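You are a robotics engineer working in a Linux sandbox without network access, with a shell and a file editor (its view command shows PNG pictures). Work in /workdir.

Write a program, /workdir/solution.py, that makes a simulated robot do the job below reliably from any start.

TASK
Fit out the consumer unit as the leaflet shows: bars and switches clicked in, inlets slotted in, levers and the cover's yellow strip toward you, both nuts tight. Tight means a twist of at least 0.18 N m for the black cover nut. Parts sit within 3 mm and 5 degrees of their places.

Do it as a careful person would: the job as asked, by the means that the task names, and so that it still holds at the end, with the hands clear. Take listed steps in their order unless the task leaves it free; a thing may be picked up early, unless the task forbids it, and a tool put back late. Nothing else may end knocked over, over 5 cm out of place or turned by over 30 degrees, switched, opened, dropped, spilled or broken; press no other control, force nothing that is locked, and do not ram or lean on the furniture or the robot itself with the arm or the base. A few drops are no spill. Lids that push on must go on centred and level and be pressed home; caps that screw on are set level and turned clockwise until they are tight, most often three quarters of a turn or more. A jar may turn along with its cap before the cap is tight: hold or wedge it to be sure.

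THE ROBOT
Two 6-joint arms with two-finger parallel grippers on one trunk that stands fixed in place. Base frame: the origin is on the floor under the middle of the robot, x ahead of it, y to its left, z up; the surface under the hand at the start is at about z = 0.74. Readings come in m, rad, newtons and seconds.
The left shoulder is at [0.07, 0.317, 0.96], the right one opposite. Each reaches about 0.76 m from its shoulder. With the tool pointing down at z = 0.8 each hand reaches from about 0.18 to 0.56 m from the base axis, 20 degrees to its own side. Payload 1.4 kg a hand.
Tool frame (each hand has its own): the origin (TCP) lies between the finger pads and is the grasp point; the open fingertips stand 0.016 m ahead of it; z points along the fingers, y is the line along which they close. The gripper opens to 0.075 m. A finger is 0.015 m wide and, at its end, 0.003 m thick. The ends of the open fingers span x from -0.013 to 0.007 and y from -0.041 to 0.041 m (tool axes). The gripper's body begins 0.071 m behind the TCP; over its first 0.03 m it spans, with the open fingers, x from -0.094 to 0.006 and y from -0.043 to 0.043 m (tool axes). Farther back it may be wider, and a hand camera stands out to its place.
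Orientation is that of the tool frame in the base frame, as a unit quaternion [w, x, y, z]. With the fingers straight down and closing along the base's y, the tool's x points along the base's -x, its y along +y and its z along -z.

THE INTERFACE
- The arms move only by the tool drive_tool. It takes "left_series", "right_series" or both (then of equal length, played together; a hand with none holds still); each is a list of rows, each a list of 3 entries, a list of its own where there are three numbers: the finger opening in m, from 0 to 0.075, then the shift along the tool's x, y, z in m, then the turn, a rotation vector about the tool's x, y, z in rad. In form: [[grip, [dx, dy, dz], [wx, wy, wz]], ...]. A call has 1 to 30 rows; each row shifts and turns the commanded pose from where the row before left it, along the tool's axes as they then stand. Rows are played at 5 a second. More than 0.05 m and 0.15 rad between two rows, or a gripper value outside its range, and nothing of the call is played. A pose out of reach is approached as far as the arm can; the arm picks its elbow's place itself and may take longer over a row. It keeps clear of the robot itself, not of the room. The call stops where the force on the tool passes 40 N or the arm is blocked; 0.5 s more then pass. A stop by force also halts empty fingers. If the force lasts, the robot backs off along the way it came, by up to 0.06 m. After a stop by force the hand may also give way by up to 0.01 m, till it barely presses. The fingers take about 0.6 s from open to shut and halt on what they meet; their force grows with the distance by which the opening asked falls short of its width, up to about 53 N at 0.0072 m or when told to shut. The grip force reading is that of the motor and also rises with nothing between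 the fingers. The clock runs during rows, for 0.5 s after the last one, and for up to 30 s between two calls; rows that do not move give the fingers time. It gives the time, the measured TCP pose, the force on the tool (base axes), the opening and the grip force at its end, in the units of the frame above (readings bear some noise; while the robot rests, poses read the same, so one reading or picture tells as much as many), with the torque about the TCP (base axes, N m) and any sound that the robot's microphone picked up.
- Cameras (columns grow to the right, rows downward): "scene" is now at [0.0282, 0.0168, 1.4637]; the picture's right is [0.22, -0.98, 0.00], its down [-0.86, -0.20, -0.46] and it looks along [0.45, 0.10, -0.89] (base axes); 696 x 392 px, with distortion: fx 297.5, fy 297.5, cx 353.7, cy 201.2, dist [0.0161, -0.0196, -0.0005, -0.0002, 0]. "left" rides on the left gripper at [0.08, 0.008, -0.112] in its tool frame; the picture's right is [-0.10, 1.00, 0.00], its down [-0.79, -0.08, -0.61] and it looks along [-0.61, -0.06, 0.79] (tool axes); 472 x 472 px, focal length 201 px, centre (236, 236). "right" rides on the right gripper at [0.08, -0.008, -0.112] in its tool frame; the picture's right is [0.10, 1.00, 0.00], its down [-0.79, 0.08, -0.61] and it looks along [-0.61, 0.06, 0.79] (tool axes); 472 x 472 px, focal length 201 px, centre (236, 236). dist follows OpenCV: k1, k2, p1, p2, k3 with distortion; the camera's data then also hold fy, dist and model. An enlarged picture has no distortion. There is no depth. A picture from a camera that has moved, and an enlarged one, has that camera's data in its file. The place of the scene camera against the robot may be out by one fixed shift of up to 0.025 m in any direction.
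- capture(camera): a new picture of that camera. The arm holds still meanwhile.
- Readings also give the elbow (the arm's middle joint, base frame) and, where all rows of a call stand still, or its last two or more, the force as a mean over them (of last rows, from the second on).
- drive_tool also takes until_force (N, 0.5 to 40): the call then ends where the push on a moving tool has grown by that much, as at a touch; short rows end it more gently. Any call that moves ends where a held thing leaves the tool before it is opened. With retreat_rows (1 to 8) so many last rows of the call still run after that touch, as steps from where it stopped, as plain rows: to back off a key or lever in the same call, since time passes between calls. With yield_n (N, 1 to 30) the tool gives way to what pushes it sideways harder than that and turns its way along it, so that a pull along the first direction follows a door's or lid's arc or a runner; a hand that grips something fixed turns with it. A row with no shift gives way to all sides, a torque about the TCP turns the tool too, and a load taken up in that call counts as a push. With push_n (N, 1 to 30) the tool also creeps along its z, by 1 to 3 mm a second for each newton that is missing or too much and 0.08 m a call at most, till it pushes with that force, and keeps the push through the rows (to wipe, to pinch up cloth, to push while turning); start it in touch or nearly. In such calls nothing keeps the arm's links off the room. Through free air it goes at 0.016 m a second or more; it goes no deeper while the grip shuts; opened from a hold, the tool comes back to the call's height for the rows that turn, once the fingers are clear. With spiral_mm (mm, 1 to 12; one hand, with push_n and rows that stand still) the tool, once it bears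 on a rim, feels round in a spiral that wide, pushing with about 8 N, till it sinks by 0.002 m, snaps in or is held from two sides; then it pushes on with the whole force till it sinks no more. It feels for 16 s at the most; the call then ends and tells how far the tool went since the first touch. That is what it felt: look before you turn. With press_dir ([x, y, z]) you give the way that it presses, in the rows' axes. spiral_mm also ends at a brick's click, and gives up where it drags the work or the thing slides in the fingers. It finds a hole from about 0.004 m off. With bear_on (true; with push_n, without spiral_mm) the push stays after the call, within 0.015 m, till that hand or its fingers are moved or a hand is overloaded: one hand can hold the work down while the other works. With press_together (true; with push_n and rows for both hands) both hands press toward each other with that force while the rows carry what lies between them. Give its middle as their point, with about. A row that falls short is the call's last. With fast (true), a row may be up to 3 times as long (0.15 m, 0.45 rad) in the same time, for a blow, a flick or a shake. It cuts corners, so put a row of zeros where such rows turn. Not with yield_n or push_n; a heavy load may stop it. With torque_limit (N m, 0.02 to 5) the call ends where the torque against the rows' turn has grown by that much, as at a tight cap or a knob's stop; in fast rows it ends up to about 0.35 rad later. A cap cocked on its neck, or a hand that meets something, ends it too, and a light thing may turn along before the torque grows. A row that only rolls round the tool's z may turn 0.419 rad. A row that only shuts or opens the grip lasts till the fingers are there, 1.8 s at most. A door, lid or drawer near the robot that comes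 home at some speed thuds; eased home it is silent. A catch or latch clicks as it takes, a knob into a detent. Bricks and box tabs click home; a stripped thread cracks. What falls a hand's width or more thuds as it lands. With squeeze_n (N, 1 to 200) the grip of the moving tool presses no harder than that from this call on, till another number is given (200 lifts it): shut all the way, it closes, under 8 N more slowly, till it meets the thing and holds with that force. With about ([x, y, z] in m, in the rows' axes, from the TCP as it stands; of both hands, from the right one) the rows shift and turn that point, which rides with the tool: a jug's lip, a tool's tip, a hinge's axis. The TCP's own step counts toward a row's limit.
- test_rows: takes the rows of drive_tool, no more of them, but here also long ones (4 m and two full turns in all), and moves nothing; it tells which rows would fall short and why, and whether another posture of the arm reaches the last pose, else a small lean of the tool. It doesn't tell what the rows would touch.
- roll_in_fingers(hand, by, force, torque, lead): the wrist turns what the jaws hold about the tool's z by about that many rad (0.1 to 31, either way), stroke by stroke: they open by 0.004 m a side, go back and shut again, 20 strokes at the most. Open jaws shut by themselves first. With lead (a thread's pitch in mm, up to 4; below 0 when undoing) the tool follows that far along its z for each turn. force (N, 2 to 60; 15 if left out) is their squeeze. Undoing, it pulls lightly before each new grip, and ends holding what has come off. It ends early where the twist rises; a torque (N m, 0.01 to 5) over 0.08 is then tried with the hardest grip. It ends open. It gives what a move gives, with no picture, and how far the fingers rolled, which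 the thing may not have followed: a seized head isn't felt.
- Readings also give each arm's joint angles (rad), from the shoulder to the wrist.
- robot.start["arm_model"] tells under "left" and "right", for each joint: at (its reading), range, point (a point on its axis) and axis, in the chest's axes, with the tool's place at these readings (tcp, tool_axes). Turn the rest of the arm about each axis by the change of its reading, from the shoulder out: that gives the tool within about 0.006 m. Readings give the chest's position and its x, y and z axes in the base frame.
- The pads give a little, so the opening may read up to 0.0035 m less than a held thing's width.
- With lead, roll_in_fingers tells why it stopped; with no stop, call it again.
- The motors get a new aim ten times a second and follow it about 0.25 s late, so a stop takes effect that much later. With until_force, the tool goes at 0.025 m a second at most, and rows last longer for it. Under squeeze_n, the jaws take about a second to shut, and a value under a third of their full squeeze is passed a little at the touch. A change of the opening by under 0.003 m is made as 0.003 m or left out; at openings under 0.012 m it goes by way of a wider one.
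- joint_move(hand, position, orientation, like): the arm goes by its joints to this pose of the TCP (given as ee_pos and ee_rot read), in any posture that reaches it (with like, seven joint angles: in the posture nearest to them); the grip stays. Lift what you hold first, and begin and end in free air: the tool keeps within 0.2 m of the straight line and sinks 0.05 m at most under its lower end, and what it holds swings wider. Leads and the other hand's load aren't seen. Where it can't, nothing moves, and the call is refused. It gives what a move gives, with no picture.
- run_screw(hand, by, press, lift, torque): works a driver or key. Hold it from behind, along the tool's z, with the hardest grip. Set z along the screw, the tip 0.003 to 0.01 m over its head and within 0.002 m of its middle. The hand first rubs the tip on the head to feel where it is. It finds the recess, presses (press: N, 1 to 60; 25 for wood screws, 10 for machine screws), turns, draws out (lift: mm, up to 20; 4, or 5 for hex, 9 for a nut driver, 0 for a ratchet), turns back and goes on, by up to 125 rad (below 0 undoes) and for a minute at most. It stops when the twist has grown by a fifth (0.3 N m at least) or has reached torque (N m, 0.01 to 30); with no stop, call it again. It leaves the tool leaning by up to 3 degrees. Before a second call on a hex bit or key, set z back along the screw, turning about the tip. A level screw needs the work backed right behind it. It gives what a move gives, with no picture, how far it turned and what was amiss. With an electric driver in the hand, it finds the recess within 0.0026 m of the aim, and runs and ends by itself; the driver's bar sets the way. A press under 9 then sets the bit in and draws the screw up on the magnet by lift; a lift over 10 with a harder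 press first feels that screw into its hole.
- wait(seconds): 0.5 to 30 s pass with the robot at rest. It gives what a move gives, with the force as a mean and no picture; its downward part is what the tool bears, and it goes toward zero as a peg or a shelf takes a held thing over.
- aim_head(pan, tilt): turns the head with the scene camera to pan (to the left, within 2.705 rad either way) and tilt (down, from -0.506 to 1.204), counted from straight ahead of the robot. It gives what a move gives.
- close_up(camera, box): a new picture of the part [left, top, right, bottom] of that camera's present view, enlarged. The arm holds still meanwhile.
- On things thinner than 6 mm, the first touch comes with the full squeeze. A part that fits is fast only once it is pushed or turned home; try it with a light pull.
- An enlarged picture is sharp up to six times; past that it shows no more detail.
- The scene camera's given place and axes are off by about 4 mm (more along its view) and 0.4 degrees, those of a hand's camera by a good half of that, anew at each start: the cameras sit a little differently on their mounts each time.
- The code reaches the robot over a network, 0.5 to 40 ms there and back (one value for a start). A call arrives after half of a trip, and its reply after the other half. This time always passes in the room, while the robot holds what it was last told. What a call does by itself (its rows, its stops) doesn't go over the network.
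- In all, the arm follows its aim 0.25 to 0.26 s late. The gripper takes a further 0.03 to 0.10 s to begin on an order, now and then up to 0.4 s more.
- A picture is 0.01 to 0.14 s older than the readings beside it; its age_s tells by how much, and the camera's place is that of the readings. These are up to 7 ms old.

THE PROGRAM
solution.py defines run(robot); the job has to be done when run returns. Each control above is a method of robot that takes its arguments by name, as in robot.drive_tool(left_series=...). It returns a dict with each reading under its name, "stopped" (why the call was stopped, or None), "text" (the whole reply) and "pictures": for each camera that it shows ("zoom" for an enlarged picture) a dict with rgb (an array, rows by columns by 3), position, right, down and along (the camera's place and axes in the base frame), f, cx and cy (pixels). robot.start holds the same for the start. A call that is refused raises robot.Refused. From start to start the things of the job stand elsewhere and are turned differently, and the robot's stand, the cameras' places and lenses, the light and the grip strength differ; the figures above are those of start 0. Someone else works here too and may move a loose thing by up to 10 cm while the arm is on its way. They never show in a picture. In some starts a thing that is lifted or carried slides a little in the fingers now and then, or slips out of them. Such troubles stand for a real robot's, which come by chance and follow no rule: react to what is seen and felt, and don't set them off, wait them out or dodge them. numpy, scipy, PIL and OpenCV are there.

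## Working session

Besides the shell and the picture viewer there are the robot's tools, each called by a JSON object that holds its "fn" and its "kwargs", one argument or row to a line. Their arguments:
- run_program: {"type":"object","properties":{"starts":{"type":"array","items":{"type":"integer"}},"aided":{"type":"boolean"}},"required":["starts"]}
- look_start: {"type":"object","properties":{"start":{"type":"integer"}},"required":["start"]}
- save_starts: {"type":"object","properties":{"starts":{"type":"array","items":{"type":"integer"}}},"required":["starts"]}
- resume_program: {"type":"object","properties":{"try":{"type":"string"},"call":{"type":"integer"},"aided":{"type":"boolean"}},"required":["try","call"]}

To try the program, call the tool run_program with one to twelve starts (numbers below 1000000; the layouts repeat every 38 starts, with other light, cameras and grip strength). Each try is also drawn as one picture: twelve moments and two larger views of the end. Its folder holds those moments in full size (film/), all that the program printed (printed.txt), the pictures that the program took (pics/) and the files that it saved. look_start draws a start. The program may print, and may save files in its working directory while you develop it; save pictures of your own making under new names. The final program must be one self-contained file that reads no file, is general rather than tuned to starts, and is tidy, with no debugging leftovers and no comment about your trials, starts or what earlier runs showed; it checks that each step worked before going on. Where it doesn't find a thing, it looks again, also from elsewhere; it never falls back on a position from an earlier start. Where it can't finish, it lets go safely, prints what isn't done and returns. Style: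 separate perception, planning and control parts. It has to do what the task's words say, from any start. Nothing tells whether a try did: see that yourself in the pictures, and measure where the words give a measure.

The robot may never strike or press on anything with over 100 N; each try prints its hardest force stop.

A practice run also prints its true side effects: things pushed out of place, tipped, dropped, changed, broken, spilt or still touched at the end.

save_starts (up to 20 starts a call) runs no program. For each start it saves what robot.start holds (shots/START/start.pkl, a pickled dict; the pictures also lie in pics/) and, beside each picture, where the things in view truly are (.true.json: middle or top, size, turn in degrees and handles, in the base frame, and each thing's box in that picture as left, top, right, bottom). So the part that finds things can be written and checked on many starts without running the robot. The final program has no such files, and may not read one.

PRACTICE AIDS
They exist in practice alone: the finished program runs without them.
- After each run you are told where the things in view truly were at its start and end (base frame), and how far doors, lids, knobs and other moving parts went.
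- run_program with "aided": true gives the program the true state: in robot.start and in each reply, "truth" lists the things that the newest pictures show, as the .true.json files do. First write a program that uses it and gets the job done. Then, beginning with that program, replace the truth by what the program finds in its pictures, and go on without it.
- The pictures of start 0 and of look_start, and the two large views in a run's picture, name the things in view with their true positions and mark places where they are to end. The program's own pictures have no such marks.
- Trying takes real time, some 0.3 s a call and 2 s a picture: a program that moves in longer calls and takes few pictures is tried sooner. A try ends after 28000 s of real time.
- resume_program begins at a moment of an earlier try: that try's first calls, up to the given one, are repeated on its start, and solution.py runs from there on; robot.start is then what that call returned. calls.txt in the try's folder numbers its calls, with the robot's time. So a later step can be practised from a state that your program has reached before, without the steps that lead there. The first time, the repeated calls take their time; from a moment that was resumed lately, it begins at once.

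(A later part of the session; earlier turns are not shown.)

```bash
cd /workdir; ls dev dev/src runs; wc -l dev/src/*.py dev/*.py; cat dev/build.sh
```

```text
# NOTES (dev only)
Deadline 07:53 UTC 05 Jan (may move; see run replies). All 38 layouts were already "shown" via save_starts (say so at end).
Leaflet order: 2) bars L->R green, blue, blue (front holders, screws up) 3) 4 inlets (back slots) 4) red main (slots1-2)+RCD (3-4)
5) 3 breakers 6) RCD 7) 3 breakers 8) cover (yellow strip toward robot) 9) 2 nuts on posts. Levers toward robot.
Truth lists only 16 things (no nuts, no base, only one of the 2 blue bars). shots/N = saved starts 0..39; dev/truth.py; dev/mont.py (montage).
Bars nearly always lie on side; wide switches mostly on side; breakers upright yaw -137..-47; inlets upright any yaw; cover any yaw, right side.
Parts lie up to 0.76 m from the left shoulder (top-down reach ~0.55) -> tilted grasps needed. Table z=0.74, always wood.
dev:
an4.py
an5.py
an6.py
build.sh
devlib.py
exp1.py
exp2.py
exp3.py
exp4.py
exp5.py
exp6.py
explib.py
f1.py
fitmodel.py
fm1.py
fm2.py
fm3.py
fm4.py
mont.py
p1.py
par.json
pmodels.py
src
t1.py
t2.py
t3.py
t4.py
t5.py
truth.py
util.py
v1.py
v2.py

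dev/src:
a_geom.py
b_shapes.py
c_models.py
d_vision.py
e_detect.py
f_track.py
g_world.py
h_plan.py
i_arm.py

runs:
002_start1
004_start0
005_start0
005_start1
005_start2
006_start21
007_start38
008_start0
008_start76
009_start10
009_start11
009_start12
009_start13
009_start14
009_start3
009_start4
009_start5
009_start6
009_start7
009_start8
009_start9
010_start38
   153 dev/src/a_geom.py
   113 dev/src/b_shapes.py
   114 dev/src/c_models.py
   271 dev/src/d_vision.py
   233 dev/src/e_detect.py
   107 dev/src/f_track.py
    31 dev/src/g_world.py
   235 dev/src/h_plan.py
   155 dev/src/i_arm.py
    19 dev/an4.py
    33 dev/an5.py
    11 dev/an6.py
    21 dev/devlib.py
    30 dev/exp1.py
    28 dev/exp2.py
    36 dev/exp3.py
    27 dev/exp4.py
    23 dev/exp5.py
    55 dev/exp6.py
    20 dev/explib.py
    22 dev/f1.py
    51 dev/fitmodel.py
    15 dev/fm1.py
    38 dev/fm2.py
    21 dev/fm3.py
    26 dev/fm4.py
    12 dev/mont.py
    28 dev/p1.py
    61 dev/pmodels.py
    15 dev/t1.py
    24 dev/t2.py
    20 dev/t3.py
    11 dev/t4.py
     6 dev/t5.py
     7 dev/truth.py
    47 dev/util.py
     7 dev/v1.py
     7 dev/v2.py
  2133 total
#!/bin/bash
# usage: build.sh [exp file]   (dev build with logging)
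cd /workdir; cat dev/src/*.py dev/devlib.py ${1:+dev/$1} > solution.py; python3 -m py_compile solution.py; rm -rf __pycache__
```

```bash
cd /workdir/dev; cat src/a_geom.py src/b_shapes.py src/c_models.py
```

```text
"""Fits out a consumer unit with two arms: bars, inlets, switches, cover and nuts.

The file has five parts: geometry, models of the things, perception, planning, control.
Poses are 4 x 4 matrices; lengths are in metres unless a model table says millimetres.
"""
import collections
import copy
import functools
import itertools

import cv2
import numpy as np
from scipy.spatial import ConvexHull
from scipy.spatial.transform import Rotation

# ======================================================================================
# Geometry and arm kinematics
# ======================================================================================

DEG = np.pi / 180
MM = 1e-3
EX, EY, EZ = np.eye(3)
HANDS = ("left", "right")
TABLE_Z = 0.74


def unit(v):
    v = np.asarray(v, float)
    return v / np.maximum(np.linalg.norm(v, axis=-1, keepdims=True), 1e-12)


def rot(vector):
    return Rotation.from_rotvec(np.array(vector, float)).as_matrix()


def rotvec(matrix):
    return Rotation.from_matrix(matrix[..., :3, :3]).as_rotvec()


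def pose(position=(0, 0, 0), rotation=np.eye(3)):
    position, rotation = np.asarray(position, float), np.asarray(rotation, float)
    T = np.zeros(np.broadcast_shapes(position.shape[:-1], rotation.shape[:-2]) + (4, 4))
    T[..., :3, :3], T[..., :3, 3], T[..., 3, 3] = rotation, position, 1
    return T


def inv(T):
    R = np.swapaxes(T[..., :3, :3], -1, -2)
    return pose(-(R @ T[..., :3, 3:])[..., 0], R)


def apply(T, points):
    return np.asarray(points, float) @ T[:3, :3].T + T[:3, 3]


def shifted(T, shift):
    """T moved by a vector that is given in the outer frame."""
    return pose(shift) @ T


def turned(T, vector, about=None):
    """T turned by a rotation vector about a point, both given in the outer frame."""
    about = T[:3, 3] if about is None else np.asarray(about, float)
    R = rot(vector)
    return pose(about - R @ about, R) @ T


def between(A, B, fractions):
    """Poses on the straight way from A to B."""
    s = np.asarray(fractions, float)[..., None]
    turn = rotvec(B[:3, :3] @ A[:3, :3].T)
    return pose(A[:3, 3] + s * (B[:3, 3] - A[:3, 3]), rot(s * turn) @ A[:3, :3])


def gap(A, B):
    """Distance and angle between two poses."""
    return (float(np.linalg.norm(A[:3, 3] - B[:3, 3])),
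            float(np.linalg.norm(rotvec(A[:3, :3] @ B[:3, :3].T))))


def wrap(angle):
    return (angle + np.pi) % (2 * np.pi) - np.pi


class Kinematics:
    """Closed-form kinematics of one arm, for whole arrays of poses or joint angles at once.

    The six angles are: swing, shoulder, elbow, wrist pitch, wrist yaw, roll. With all of them
    at zero the upper arm is upright, and forearm and tool point ahead.
    """
    SHOULDER_OUT, UPPER, FORE, FORE_UP, WRIST = 0.02, 0.264, 0.245, 0.06, 0.074
    WRIST_IN_TOOL = np.array([-0.044, 0.0, -0.1663])
    TOOL_AT_ZERO = np.array([[0.0, 0, 1], [0, 1, 0], [-1, 0, 0]])
    JOINTS = [0, 1, 3, 4, 5, 6]
    READING_AT_ZERO = np.array([0, 0, np.pi / 2, 0, np.pi / 2, 0])

    def __init__(self, hand, arm_model, chest):
        self.sign = np.array([-1, 1, 1, 1, 1, -1] if hand == "left" else [1, 1, 1, 1, -1, 1])
        points = np.array(arm_model["point"]) + chest
        self.root = np.array([points[0, 0], points[0, 1], points[1, 2]])
        ends = self.from_reading(np.array(arm_model["range"]).T)
        self.low, self.high = ends.min(0), ends.max(0)

    def from_reading(self, reading):
        return (np.asarray(reading)[..., self.JOINTS] - self.READING_AT_ZERO) * self.sign

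    def chain(self, q):
        """Points on the six joints, their axes, and the tool's pose."""
        q = np.asarray(q, float)
        axes_at_zero = (EZ, EY, EY, EY, EZ, EX)
        links = (self.SHOULDER_OUT * EX, self.UPPER * EZ, self.FORE * EX + self.FORE_UP * EZ,
                 self.WRIST * EX, 0 * EX, -self.TOOL_AT_ZERO @ self.WRIST_IN_TOOL)
        R = np.broadcast_to(np.eye(3), q.shape[:-1] + (3, 3))
        p = np.broadcast_to(self.root, q.shape[:-1] + (3,))
        points, axes = [], []
        for j in range(6):
            points.append(p)
            axes.append(R @ axes_at_zero[j])
            R = R @ rot(q[..., j, None].reshape(-1, 1) * axes_at_zero[j]).reshape(R.shape)
            p = p + R @ links[j]
        return np.stack(points, -2), np.stack(axes, -2), pose(p, R @ self.TOOL_AT_ZERO)

    def forward(self, q):
        return self.chain(q)[2]

    def jacobian(self, q):
        """Shift and turn of the tool for a unit turn of each joint."""
        points, axes, T = self.chain(q)
        return np.vstack([np.cross(axes, T[:3, 3] - points).T, axes.T])

    def inverse(self, T, offsets=0.0):
        """Joint angles, less offsets, for tool poses, and how far (rad) they keep from the nearest limit."""
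        R = T[..., :3, :3]
        wrist = T[..., :3, 3] + R @ self.WRIST_IN_TOOL - self.root
        swing = np.arctan2(wrist[..., 1], wrist[..., 0])
        zero = np.zeros_like(swing)
        out = np.stack([np.cos(swing), np.sin(swing), zero], -1)
        side = np.stack([-np.sin(swing), np.cos(swing), zero], -1)
        z = R[..., 2]
        pitch = np.arctan2(-z[..., 2], (z * out).sum(-1))
        yaw = np.arcsin(np.clip((z * side).sum(-1), -1, 1))
        down = -(out * np.sin(pitch)[..., None] + EZ * np.cos(pitch)[..., None])
        roll = np.arctan2(-(R[..., 1] * down).sum(-1), (R[..., 0] * down).sum(-1))
        r = np.hypot(wrist[..., 0], wrist[..., 1]) - self.SHOULDER_OUT - self.WRIST * np.cos(pitch)
        h = wrist[..., 2] + self.WRIST * np.sin(pitch)
        fore = np.hypot(self.FORE, self.FORE_UP)
        cosine = (r * r + h * h - self.UPPER ** 2 - fore ** 2) / (2 * self.UPPER * fore)
        bend = np.arccos(np.clip(cosine, -1, 1))
        shoulder = np.arctan2(r, h) - np.arctan2(fore * np.sin(bend), self.UPPER + fore * np.cos(bend))
        elbow = bend - np.pi / 2 + np.arctan2(self.FORE_UP, self.FORE)
        q = np.stack([swing, shoulder, elbow, wrap(pitch - shoulder - elbow), yaw, roll], -1) - offsets
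        room = np.minimum(np.minimum(q - self.low, self.high - q).min(-1), bend / 2)
        return q, np.where(np.abs(cosine) <= 1, room, np.minimum(room, 1 - np.abs(cosine)))


# ======================================================================================
# Models: every thing is a union of coloured convex solids
# ======================================================================================

WOOD, WHITE, GREY, SLATE = (140, 96, 60), (215, 210, 202), (160, 160, 156), (72, 72, 73)
BLACK, STEEL, BRASS, YELLOW = (45, 44, 44), (135, 130, 120), (150, 108, 30), (215, 175, 50)
BLUE, GREEN, RED, SOOT = (52, 100, 175), (50, 135, 55), (190, 45, 40), (12, 12, 12)


class Solid:
    """A convex solid through rings of points (mm), which run anticlockwise, lowest first."""

    def __init__(self, rings, colour, smooth=False, sharp=True):
        self.rings = np.array(rings, float)
        self.colour, self.smooth = colour, smooth
        self.sharp = sharp  # whether its edges are exact and steady enough to be fitted

    def moved(self, shift=(0, 0, 0), turn=(0, 0, 0)):
        return Solid(self.rings @ rot(turn).T + shift, self.colour, self.smooth, self.sharp)

    def faces_and_edges(self):
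        """Planes (normal, offset), and edges (two ends, two face normals, smooth or not)."""
        V = self.rings * MM
        ahead = np.roll(V, -1, 1)
        sides = unit(np.cross(ahead[1:] - V[:-1], V[1:] - ahead[:-1]))
        caps = unit(np.cross(V, ahead).sum(1))[[0, -1]] * [[-1], [1]]
        normals = np.vstack([caps, sides.reshape(-1, 3)])
        planes = np.column_stack([normals, (V.reshape(-1, 3) @ normals.T).max(0)])
        count = V.shape[1]
        layers = np.concatenate([np.tile(caps[0], (1, count, 1)), sides, np.tile(caps[1], (1, count, 1))])
        around = np.stack([V, ahead, layers[:-1], layers[1:]], 2).reshape(-1, 4, 3)
        upward = np.stack([V[:-1], V[1:], sides, np.roll(sides, 1, 1)], 2).reshape(-1, 4, 3)
        smooth = np.r_[np.zeros(len(around), bool), np.full(len(upward), self.smooth)]
        return planes, np.concatenate([around, upward]), smooth


def rect(x, y, z):
    """A level rectangle; x and y are half sizes or (from, to) pairs."""
    (x0, x1), (y0, y1) = (sorted(v) if np.ndim(v) else (-v, v) for v in (x, y))
    return [(x0, y0, z), (x1, y0, z), (x1, y1, z), (x0, y1, z)]


def box(x, y, z, colour, sharp=True):
    return Solid([rect(x, y, z[0]), rect(x, y, z[1])], colour, sharp=sharp)


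def cylinder(x, y, radius, z, colour, sharp=True, sides=14):
    angles = np.arange(sides) * 2 * np.pi / sides
    radius = radius * (1 + np.pi ** 2 / (3 * sides ** 2))
    rings = [[(x + radius * np.cos(a), y + radius * np.sin(a), h) for a in angles] for h in z]
    return Solid(rings, colour, smooth=True, sharp=sharp)


class Shape:
    """Solids packed into arrays, with points sampled along their edges."""
    PLANES, CORNERS = 16, 28

    def __init__(self, solids, spacing=1.5 * MM):
        self.solids = solids
        self.colour = np.array([s.colour for s in solids], float)
        self.sharp = np.array([s.sharp for s in solids])
        self.corners = np.array([np.resize(s.rings * MM, (self.CORNERS, 3)) for s in solids])
        planes, edges, smooth = zip(*(s.faces_and_edges() for s in solids))
        self.planes = np.array([np.resize(p, (self.PLANES, 4)) for p in planes])
        owner = np.repeat(np.arange(len(solids)), [len(e) for e in edges])
        self.edges = np.concatenate(edges)
        lengths = np.linalg.norm(self.edges[:, 1] - self.edges[:, 0], axis=1)
        counts = np.round(lengths / spacing + 0.2).astype(int) * self.sharp[owner]
        order = np.random.default_rng(0).permutation(counts.sum())
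        self.edge = np.repeat(np.arange(len(counts)), counts)[order]
        self.fraction = np.concatenate([(np.arange(n) + 0.5) / n for n in counts])[order]
        ends = self.edges[self.edge]
        self.points = ends[:, 0] + self.fraction[:, None] * (ends[:, 1] - ends[:, 0])
        self.directions = unit(ends[:, 1] - ends[:, 0])
        self.normals = ends[:, 2:]
        self.smooth = np.concatenate(smooth)[self.edge]
        self.owner = owner[self.edge]
        self.low, self.high = self.corners.min((0, 1)), self.corners.max((0, 1))
        self.middle = (self.low + self.high) / 2
        self.radius = np.linalg.norm(self.high - self.low) / 2
        low, high = self.corners.min(1), self.corners.max(1)
        within = ((low[:, None] > low - 0.3 * MM) & (high[:, None] < high + 0.3 * MM)).all(2)
        self.blocks = np.stack([low, high])[:, within.sum(1) == 1]

    def distance(self, points, far):
        """How far points are from the boxes round the solids; only roughly beyond `far`."""
        def from_box(p, low, high):
            beyond = np.maximum(low - p, p - high)
            return np.sqrt((np.maximum(beyond, 0) ** 2).sum(-1)) + np.minimum(beyond.max(-1), 0)

        distance = from_box(points, self.low, self.high)
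        close = distance < far
        distance[close] = from_box(points[close, None], *self.blocks).min(-1)
        return distance


class Body:
    """A thing of some kind at a pose."""

    def __init__(self, kind, T):
        self.kind, self.T = kind, T
        self.fixed = kind in ("unit", "leaflet", "trunk")
        self.redness = 0.0  # of a wide switch: how much more red than blue was seen on it

    @property
    def shape(self):
        return SHAPES[self.kind]

    @property
    def middle(self):
        return apply(self.T, self.shape.middle)


SIDES = (-1, 1)
UPRIGHT_DISC = (np.pi / 2, 0, 0)

# Places in the unit's frame (mm): x runs along the rail to the right, y away from the robot.
FLOOR, RIM, POST_X, POST_TOP, STUD_TOP = 3, 21, 138, 52, 68.5
RAIL_SEAT, PITCH, COVER_TOP = 5, 18.2, 33
BAR_X, BAR_Y = (-80, 0, 80), -66
INLET_X, INLET_Y = (-84, -28, 28, 84), 80.1


def switch_shape(modules, colour):
    """A rail switch standing on its feet, with the lever toward -y."""
    w = 9 * modules - 0.15
    solids = [box(w, 41, (5.6, 44), WHITE), box(w, 22.1, (44, 66), WHITE),
              box(w - 2.1, (-16.7, -10.4), (66, 73), colour), box(w - 2, (-18, 0), (66, 66.4), colour)]
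    for s in SIDES:
        foot = (17.8 * s, 41 * s)
        solids.append(Solid([rect(w - 1.5, (20.1 * s, 40 * s), 0), rect(w, foot, 2.5), rect(w, foot, 5.6)], WHITE))
        for x in 18 * (np.arange(modules) - (modules - 1) / 2):
            solids.append(cylinder(x, 32 * s, 3.8, (44, 44.2), STEEL, sharp=False, sides=8))
            solids.append(box((x - 3.9, x + 3.9), (41 * s, 41.2 * s), (20, 30), BLACK))
    if colour == BLUE:
        solids.append(box((4.2, 12.9), (7.2, 16), (66, 67.6), YELLOW))
    return Shape(solids)


def bar_shape(colour):
    solids = [Solid([rect(29, 5.5, 0), rect(30, 6.5, 1), rect(30, 6.5, 16)], colour), box(28, 3.75, (16, 24), BRASS)]
    for x in 9 * (np.arange(6) - 2.5):
        solids.append(cylinder(x, 0, 2.6, (24, 26), STEEL, sharp=False, sides=8))
        solids.append(cylinder(x, 20, 1.95, (-3.85, 3.85), BLACK, sides=8).moved(turn=UPRIGHT_DISC))
    return Shape(solids, 1.2 * MM)


def inlet_shape():
    return Shape([box(17.3, 6.9, (0, 36), SLATE), box(22, 2, (0, 35), SLATE),
                  cylinder(0, 18, 11.5, (-7.4, 7.4), (190, 180, 170)).moved(turn=UPRIGHT_DISC)], 1.2 * MM)


def nut_shape():
    return Shape([cylinder(0, 0, 12.2, (12, 26), BLACK), cylinder(0, 0, 8.5, (0, 2), BLACK),
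                  cylinder(0, 0, 6, (2, 12), BLACK), cylinder(0, 0, 2.75, (26, 26.05), SOOT, sides=8)], MM)


def cover_shape():
    """The cover with its window and the collar round it; the yellow strip lies toward -y."""
    plate, collar = (COVER_TOP - 2.5, COVER_TOP), (COVER_TOP, 46)
    solids = [box(111, (-60, -38), (COVER_TOP, COVER_TOP + 0.2), YELLOW)]
    for s in SIDES:
        solids += [box(155, (23.5 * s, 95 * s), plate, WHITE), box((111 * s, 155 * s), 23.5, plate, WHITE),
                   box(155, (92 * s, 95 * s), (0, plate[0]), WHITE), box((152 * s, 155 * s), 92, (0, plate[0]), WHITE),
                   box(113.9, (23.5 * s, 26.4 * s), collar, WHITE), box((111 * s, 113.9 * s), 23.5, collar, WHITE),
                   cylinder(POST_X * s, 0, 3.3, (COVER_TOP, COVER_TOP + 0.05), BLACK, sharp=False, sides=8)]
    return Shape(solids, 2.5 * MM)


def pocket(x, y, half_x, half_y, cheek, top, wall, lead):
    """Two U-shaped guides with a lead-in, which take a part by its ends."""
    levels = ((0, FLOOR), (0, top - lead), (lead, top))
    solids = []
    for s in SIDES:
        end = x + s * (half_x + wall)
        across = (y - half_y - wall, y + half_y + wall)
        solids.append(Solid([rect((x + s * (half_x + d), end), across, z) for d, z in levels], GREY))
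        for r in SIDES:
            rings = [rect((x + s * cheek, end), (y + r * (half_y + d), y + r * (half_y + wall)), z) for d, z in levels]
            solids.append(Solid(rings, GREY))
    return solids


def unit_shape():
    solids = [box(155, 95, (0, FLOOR), GREY), box(155, (-95, -92.1), (FLOOR, RIM), GREY),
              box(121, 17.5, (FLOOR, 10.5), STEEL, sharp=False)]
    for s in SIDES:
        stop = [rect((x * s, 118 * s), 22, z) for x, z in ((109.5, FLOOR), (109.5, 25), (112.5, 29.2))]
        solids += [box((152.1 * s, 155 * s), 92.1, (FLOOR, RIM), GREY), Solid(stop, SLATE),
                   box((112 * s, 155 * s), (92.1, 95), (FLOOR, RIM), GREY),
                   box((155 * s, 177 * s), 11.9, (0, FLOOR), GREY),
                   cylinder(POST_X * s, 0, 7, (FLOOR, POST_TOP), GREY),
                   cylinder(POST_X * s, 0, 2.5, (POST_TOP, STUD_TOP), STEEL, sharp=False, sides=8)]
    for x in BAR_X:
        solids += pocket(x, BAR_Y, 30.3, 6.8, 24.4, 9, 2.7, 2.3)
    for x in INLET_X:
        solids += pocket(x, INLET_Y, 22.3, 2.3, 18.3, 27.2, 3.1, 1.8)
    return Shape(solids, 2.5 * MM)


def finger_shape(side):
    """A finger as its hand's camera sees it, in the tool's axes and with the pad at y = 0."""
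    levels = ((-62, -94, 4, 30), (-35, -56, 2.5, 20), (-11, -32.5, 1.3, 8), (15, -6.5, 0, 2.5))
    rings = [[(back, side * inner, z), (5, side * inner, z), (5, side * outer, z), (back, side * (inner + 2), z)][::side]
             for z, back, inner, outer in levels]
    return Shape([Solid(rings[k:k + 2], BLACK, sharp=k == 2) for k in range(3)], MM)


SHAPES = {"finger +": finger_shape(1), "finger -": finger_shape(-1),
          "breaker": switch_shape(1, BLACK), "main switch": switch_shape(2, RED),
          "leakage switch": switch_shape(2, BLUE), "earth bar": bar_shape(GREEN),
          "neutral bar": bar_shape(BLUE), "inlet": inlet_shape(), "nut": nut_shape(),
          "cover": cover_shape(), "unit": unit_shape(), 
          "leaflet": Shape([box(210, (0, 2), (0, 305), WHITE)], 2.5 * MM),
          "trunk": Shape([box((-100, 155), 410, (800, 895), BLACK), box((-120, 20), 70, (895, 1500), BLACK)], 1)}
WIDE_SWITCHES, BARS = ("main switch", "leakage switch"), ("earth bar", "neutral bar")
SWITCHES = WIDE_SWITCHES + ("breaker",)


def resting(kind, up, x=0.0, y=0.0, yaw=0.0):
    """The pose of a thing that rests on the table with this axis up and its middle over x, y."""
    shape = SHAPES[kind]
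    R = rot(yaw * EZ) @ Rotation.align_vectors([EZ], [up])[0].as_matrix()
    middle = R @ shape.middle
    return pose((x - middle[0], y - middle[1], TABLE_Z - (shape.corners @ R[2]).min()), R)
```

```bash
cd /workdir/dev; cat src/d_vision.py
```

```text
# ======================================================================================
# Perception: fitting the models' edges to pictures
# ======================================================================================

# Brightness and two colour differences, from relative changes of red, green and blue.
CONTRAST = np.array([[0.33, 0.34, 0.33], [1.6, -1.6, 0], [0, 1.4, -1.4]])

PALETTE = np.array([WOOD, WHITE, BLUE, GREEN, RED, YELLOW], float)
WOODEN, LIGHT, DARK = 0, 1, len(PALETTE)


def classify(colours):
    """The palette entry with the nearest hue; DARK for dark shades of white."""
    hue = np.log(colours + 12) @ CONTRAST[1:].T
    nearest = np.linalg.norm(hue[:, None] - np.log(PALETTE + 12) @ CONTRAST[1:].T, axis=2).argmin(1)
    return np.where((nearest == LIGHT) & (colours.mean(1) < 100), DARK, nearest).astype(np.uint8)


def colour_table(rgb):
    """The class of every colour for the camera that took this picture of the wooden table."""
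    colours = rgb[::3, ::3].reshape(-1, 3).astype(float)
    _, reddish, yellowish = (np.log(colours + 12) @ CONTRAST.T).T
    wooden = (reddish > 0.3) & (yellowish > 0.25) & (reddish + yellowish > 0.75)
    for _ in range(3):
        gain = WOOD / np.median(colours[wooden], 0)
        wooden = classify(colours * gain) == WOODEN
    return classify((4 * np.indices((64, 64, 64)).reshape(3, -1).T + 1.5) * gain).reshape(64, 64, 64)


class Picture:
    """A picture without distortion; T is the camera's pose (x right, y down, z along)."""

    def __init__(self, data, table, T=None):
        self.rgb, self.table = data["rgb"], table
        self.f = float(data["f"])
        self.centre = np.array([data["cx"], data["cy"]]) - 0.5
        self.size = np.array(self.rgb.shape[1::-1])
        self.T = camera_pose(data) if T is None else T

    def image(self):
        return self.rgb.astype(np.float32)

    def classes(self):
        return self.table[tuple(np.moveaxis(cv2.medianBlur(self.rgb, 3) // 4, 2, 0))]

    def classes_at(self, pixels):
        cells = np.clip(np.round(pixels), 0, self.size - 1).astype(int)
        return self.classes[cells[..., 1], cells[..., 0]]

    def grid(self, points, count):
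        """About so many pixels, evenly spread over the part of the picture that holds these points."""
        pixels = np.clip(self.project(points).reshape(-1, 2), 0, self.size - 1)
        low, high = pixels.min(0), pixels.max(0) + 1
        step = np.sqrt(np.prod(high - low) / count)
        return np.mgrid[low[0]:high[0]:step, low[1]:high[1]:step].reshape(2, -1).T, step

    def pixels(self, local):
        return local[..., :2] / np.maximum(local[..., 2:], 1e-3) * self.f + self.centre

    def project(self, points):
        return self.pixels(apply(inv(self.T), points))

    def rays(self, pixels):
        flat = (np.asarray(pixels, float) - self.centre) / self.f
        return np.concatenate([flat, np.ones_like(flat[..., :1])], -1)

    def on_level(self, pixels, z):
        rays = self.rays(pixels) @ self.T[:3, :3].T
        return self.T[:3, 3] + rays * ((z - self.T[2, 3]) / rays[..., 2:])

    def holds(self, pixels, border=0):
        return ((pixels >= border) & (pixels <= self.size - 1 - border)).all(-1)


def camera_pose(data):
    axes = np.column_stack([data["right"], data["down"], data["along"]])
    return pose(data["position"], Rotation.from_matrix(axes).as_matrix())


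def sample(image, pixels):
    """The image read at an array (rows, columns, 2) of places."""
    places = np.ascontiguousarray(pixels, np.float32)
    return cv2.remap(image, places, None, cv2.INTER_LINEAR, borderMode=cv2.BORDER_REPLICATE)


class Scenery:
    """The solids of some bodies as one camera sees them, ready for ray casting."""

    def __init__(self, picture, bodies):
        self.picture = picture
        planes, corners = [], []
        for body in bodies:
            T = inv(picture.T) @ body.T
            normals = body.shape.planes[..., :3] @ T[:3, :3].T
            planes.append(np.dstack([normals, body.shape.planes[..., 3] + normals @ T[:3, 3]]))
            corners.append(apply(T, body.shape.corners))
        counts = [len(p) for p in planes]
        self.first = np.cumsum([0] + counts)
        self.body = np.r_[np.repeat(np.arange(len(bodies)), counts), -1]
        self.colour = np.vstack([b.shape.colour for b in bodies] + [WOOD])
        self.sharp = np.concatenate([b.shape.sharp for b in bodies] + [[True]])
        self.planes = np.concatenate(planes).astype(np.float32)
        corners = np.concatenate(corners)
        pixels = picture.pixels(corners)
        self.low, self.high = pixels.min(1), pixels.max(1)
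        self.in_view = np.flatnonzero((corners[..., 2].max(1) > 0) & (self.high > 0).all(1)
                                      & (self.low < picture.size).all(1))

    def cast(self, pixels):
        """For each pixel: the solid seen there (-1 for the table), its depth, its shaded colour."""
        low, high = self.low[self.in_view], self.high[self.in_view]
        u, v = pixels[:, :1], pixels[:, 1:]
        ray, near = np.nonzero((u >= low[:, 0]) & (u <= high[:, 0]) & (v >= low[:, 1]) & (v <= high[:, 1]))
        near = self.in_view[near]
        planes = self.planes[near]
        slope = (planes[..., :3] @ self.picture.rays(pixels).astype(np.float32)[ray, :, None])[..., 0]
        reach = planes[..., 3] / np.where(np.abs(slope) < 1e-9, 1e-9, slope)
        entries = np.where(slope < 0, reach, -np.inf)
        face, entry = entries.argmax(1), entries.max(1)
        hits = np.flatnonzero((entry > 0) & (entry <= np.where(slope >= 0, reach, np.inf).min(1)))
        hits = hits[np.argsort(-entry[hits])]
        solid, depth, upward = np.full(len(pixels), -1), np.full(len(pixels), np.inf), np.ones(len(pixels))
        solid[ray[hits]], depth[ray[hits]] = near[hits], entry[hits]
        upward[ray[hits]] = planes[hits, face[hits], :3] @ self.picture.T[2, :3]
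        return solid, depth, self.colour[solid] * (0.66 + 0.34 * upward)[:, None]


class Outline:
    """Points on the visible edges of some bodies, with the change of colour due across each."""
    STEP = 1.6  # pixels to either side at which the colours are compared

    def __init__(self, picture, bodies, others=(), most=250):
        self.picture, self.bodies = picture, bodies
        scenery = Scenery(picture, list(bodies) + list(others))
        chosen = [self._facing(body, most) for body in bodies]
        self.body = np.repeat(np.arange(len(bodies)), [len(c) for c in chosen])
        self.index = np.concatenate(chosen)
        self.points = np.concatenate([b.shape.points[c] for b, c in zip(bodies, chosen)])
        self.directions = np.concatenate([b.shape.directions[c] for b, c in zip(bodies, chosen)])
        own = np.concatenate([b.shape.owner[c] for b, c in zip(bodies, chosen)]) + scenery.first[self.body]
        self.update()
        sides = np.concatenate([self.pixels - self.STEP * self.across, self.pixels + self.STEP * self.across])
        solid, depth, colour = (a.reshape((2, -1) + a.shape[1:]) for a in scenery.cast(sides))
        hidden = (solid != own) & (depth < self.local[:, 2] * (1 - 6 / picture.f) - 0.5 * MM)
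        self.change = np.log((colour[1] + 12) / (colour[0] + 12)) @ CONTRAST.T
        self.keep((solid == own).any(0) & ~hidden.any(0) & scenery.sharp[solid].all(0)
                  & (np.linalg.norm(self.change, axis=1) > 0.15))

    def _facing(self, body, most):
        shape, T = body.shape, inv(self.picture.T) @ body.T
        inside = np.flatnonzero(self.picture.holds(self.picture.pixels(apply(T, shape.points)), 3))
        toward = inv(T)[:3, 3] - shape.points[inside]
        front = (shape.normals[inside] * toward[:, None]).sum(-1) > 0
        seen = np.where(shape.smooth[inside], front[:, 0] != front[:, 1], front.any(1))
        return inside[seen][:most * (4 if shape.radius > 0.1 else 1)]

    def keep(self, mask):
        for name in ("body", "index", "points", "directions", "change"):
            setattr(self, name, getattr(self, name)[mask])
        self.update()

    def update(self):
        """Follows the present poses of the bodies and of the camera."""
        T = np.array([inv(self.picture.T) @ b.T for b in self.bodies])[self.body]
        self.local = (T[:, :3, :3] @ self.points[..., None])[..., 0] + T[:, :3, 3]
        along = (T[:, :3, :3] @ self.directions[..., None])[..., 0]
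        self.pixels = self.picture.pixels(self.local)
        flat = unit(along[:, :2] * self.local[:, 2:] - self.local[:, :2] * along[:, 2:])
        self.across = flat[:, ::-1] * [1, -1]

    def leverage(self):
        """The points, and how many pixels each moves across its edge for a shift in space."""
        depth = np.maximum(self.local[:, 2:], 1e-3)
        toward = -(self.across * self.local[:, :2]).sum(1, keepdims=True) / depth
        rate = np.hstack([self.across, toward]) * self.picture.f / depth
        return apply(self.picture.T, self.local), rate @ self.picture.T[:3, :3].T

    def search(self, reach):
        """How far across each edge the picture shows it, and how clearly (0 to 1)."""
        if not len(self.pixels):
            return np.zeros(0), np.zeros(0)
        steps = np.arange(-reach - 2, reach + 3.0)
        line = self.pixels[:, None] + steps[:, None] * self.across[:, None]
        along = (self.across[:, ::-1] * [1, -1])[:, None]
        profile = sum(sample(self.picture.image, line + k * along) for k in (-1.5, 0, 1.5)) / 3
        weights = (unit(self.change) @ CONTRAST) / (profile.mean(1) + 12)
        value = (profile * weights[:, None]).sum(-1)
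        response = value[:, 2:] - value[:, :-2]
        left, middle, right = response[:, :-2], response[:, 1:-1], response[:, 2:]
        due = 0.03 + 0.2 * np.linalg.norm(self.change, axis=1, keepdims=True)
        clear = np.where((middle >= left) & (middle > right), np.tanh(np.maximum(middle, 0) / due) ** 2, 0)
        best = (clear * np.exp(-0.5 * (steps[2:-2] / reach) ** 2)).argmax(1)
        rows = np.arange(len(best))
        a, b, c = left[rows, best], middle[rows, best], right[rows, best]
        fine = np.clip(0.5 * (c - a) / np.maximum(2 * b - a - c, 1e-6), -0.5, 0.5)
        return steps[2:-2][best] + fine, clear[rows, best]


class Freedom:
    """A rigid motion that some bodies or cameras may share, with its spread beforehand."""

    def __init__(self, members, pivot, shift=0, turn=0, axes=np.eye(3), basis=None):
        self.members, self.pivot = list(members), np.array(pivot, float)
        spread = np.r_[np.broadcast_to(shift, 3), np.broadcast_to(turn, 3)]
        self.basis = (np.kron(np.eye(2), axes) * spread)[:, spread > 0] if basis is None else basis
        self.used = np.zeros(self.basis.shape[1])

    def move(self, amount):
        self.used = self.used + amount
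        twist = self.basis @ amount
        step = shifted(turned(np.eye(4), twist[3:], self.pivot), twist[:3])
        self.pivot = self.pivot + twist[:3]
        for member in self.members:
            member.T = step @ member.T

    def share(self, outline):
        """For each point: 1 if it moves against the camera, -1 if the camera does, else 0."""
        moves = np.array([body in self.members for body in outline.bodies], float)
        return moves[outline.body] - (outline.picture in self.members)


def sliding(body, shift, turn):
    """The freedom of a thing that rests on a level surface."""
    return Freedom([body], body.middle, (shift, shift, 0), (0, 0, turn))


class Fit:
    """Moves bodies and cameras, within their freedoms, until the edges lie on the pictures'."""
    WEIGHT = 0.25  # neighbouring points on an edge do not tell independent things

    def __init__(self, pictures, bodies, freedoms, others=(), reaches=(10, 5, 3), most=250):
        self.bodies, self.freedoms = list(bodies), freedoms
        for reach in reaches:
            self.outlines = [Outline(p, self.bodies, others, most) for p in pictures]
            for _ in range(2):
                self._step(reach)
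        found = [o.search(3) for o in self.outlines]
        offset, clear = (np.concatenate(column) for column in zip(*found))
        self.body = np.concatenate([o.body for o in self.outlines])
        self.agreement = np.minimum(clear / 0.5, 1) * np.exp(-0.5 * (offset / 1.5) ** 2)

    def _step(self, reach):
        rows, offsets, weights = [], [], []
        for outline in self.outlines:
            offset, clear = outline.search(reach)
            points, rate = outline.leverage()
            rows.append(np.hstack([np.hstack([rate, np.cross(points - f.pivot, rate)]) @ f.basis
                                   * f.share(outline)[:, None] for f in self.freedoms]))
            offsets.append(offset)
            weights.append(clear)
        J, offset, weight = np.vstack(rows), np.concatenate(offsets), np.concatenate(weights)
        used = np.concatenate([f.used for f in self.freedoms])
        amount = np.zeros(len(used))
        for scale in np.geomspace(0.7 * reach, max(0.6, 0.15 * reach), 5):
            w = self.WEIGHT * weight / (1 + ((offset - J @ amount) / scale) ** 2) ** 2 / scale ** 2
            self.information = (J.T * w) @ J + np.eye(len(used))
            amount = np.linalg.solve(self.information, (J.T * w) @ offset - used)
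        cuts = np.cumsum([len(f.used) for f in self.freedoms])[:-1]
        for freedom, part in zip(self.freedoms, np.split(amount, cuts)):
            freedom.move(part)
        for outline in self.outlines:
            outline.update()

    def support(self, *bodies):
        """The share of these bodies' visible edge points that the pictures confirm, and their count."""
        mine = np.isin(self.body, [self.bodies.index(b) for b in bodies or self.bodies])
        return float(self.agreement[mine].sum() / (mine.sum() + 3)), int(mine.sum())
```

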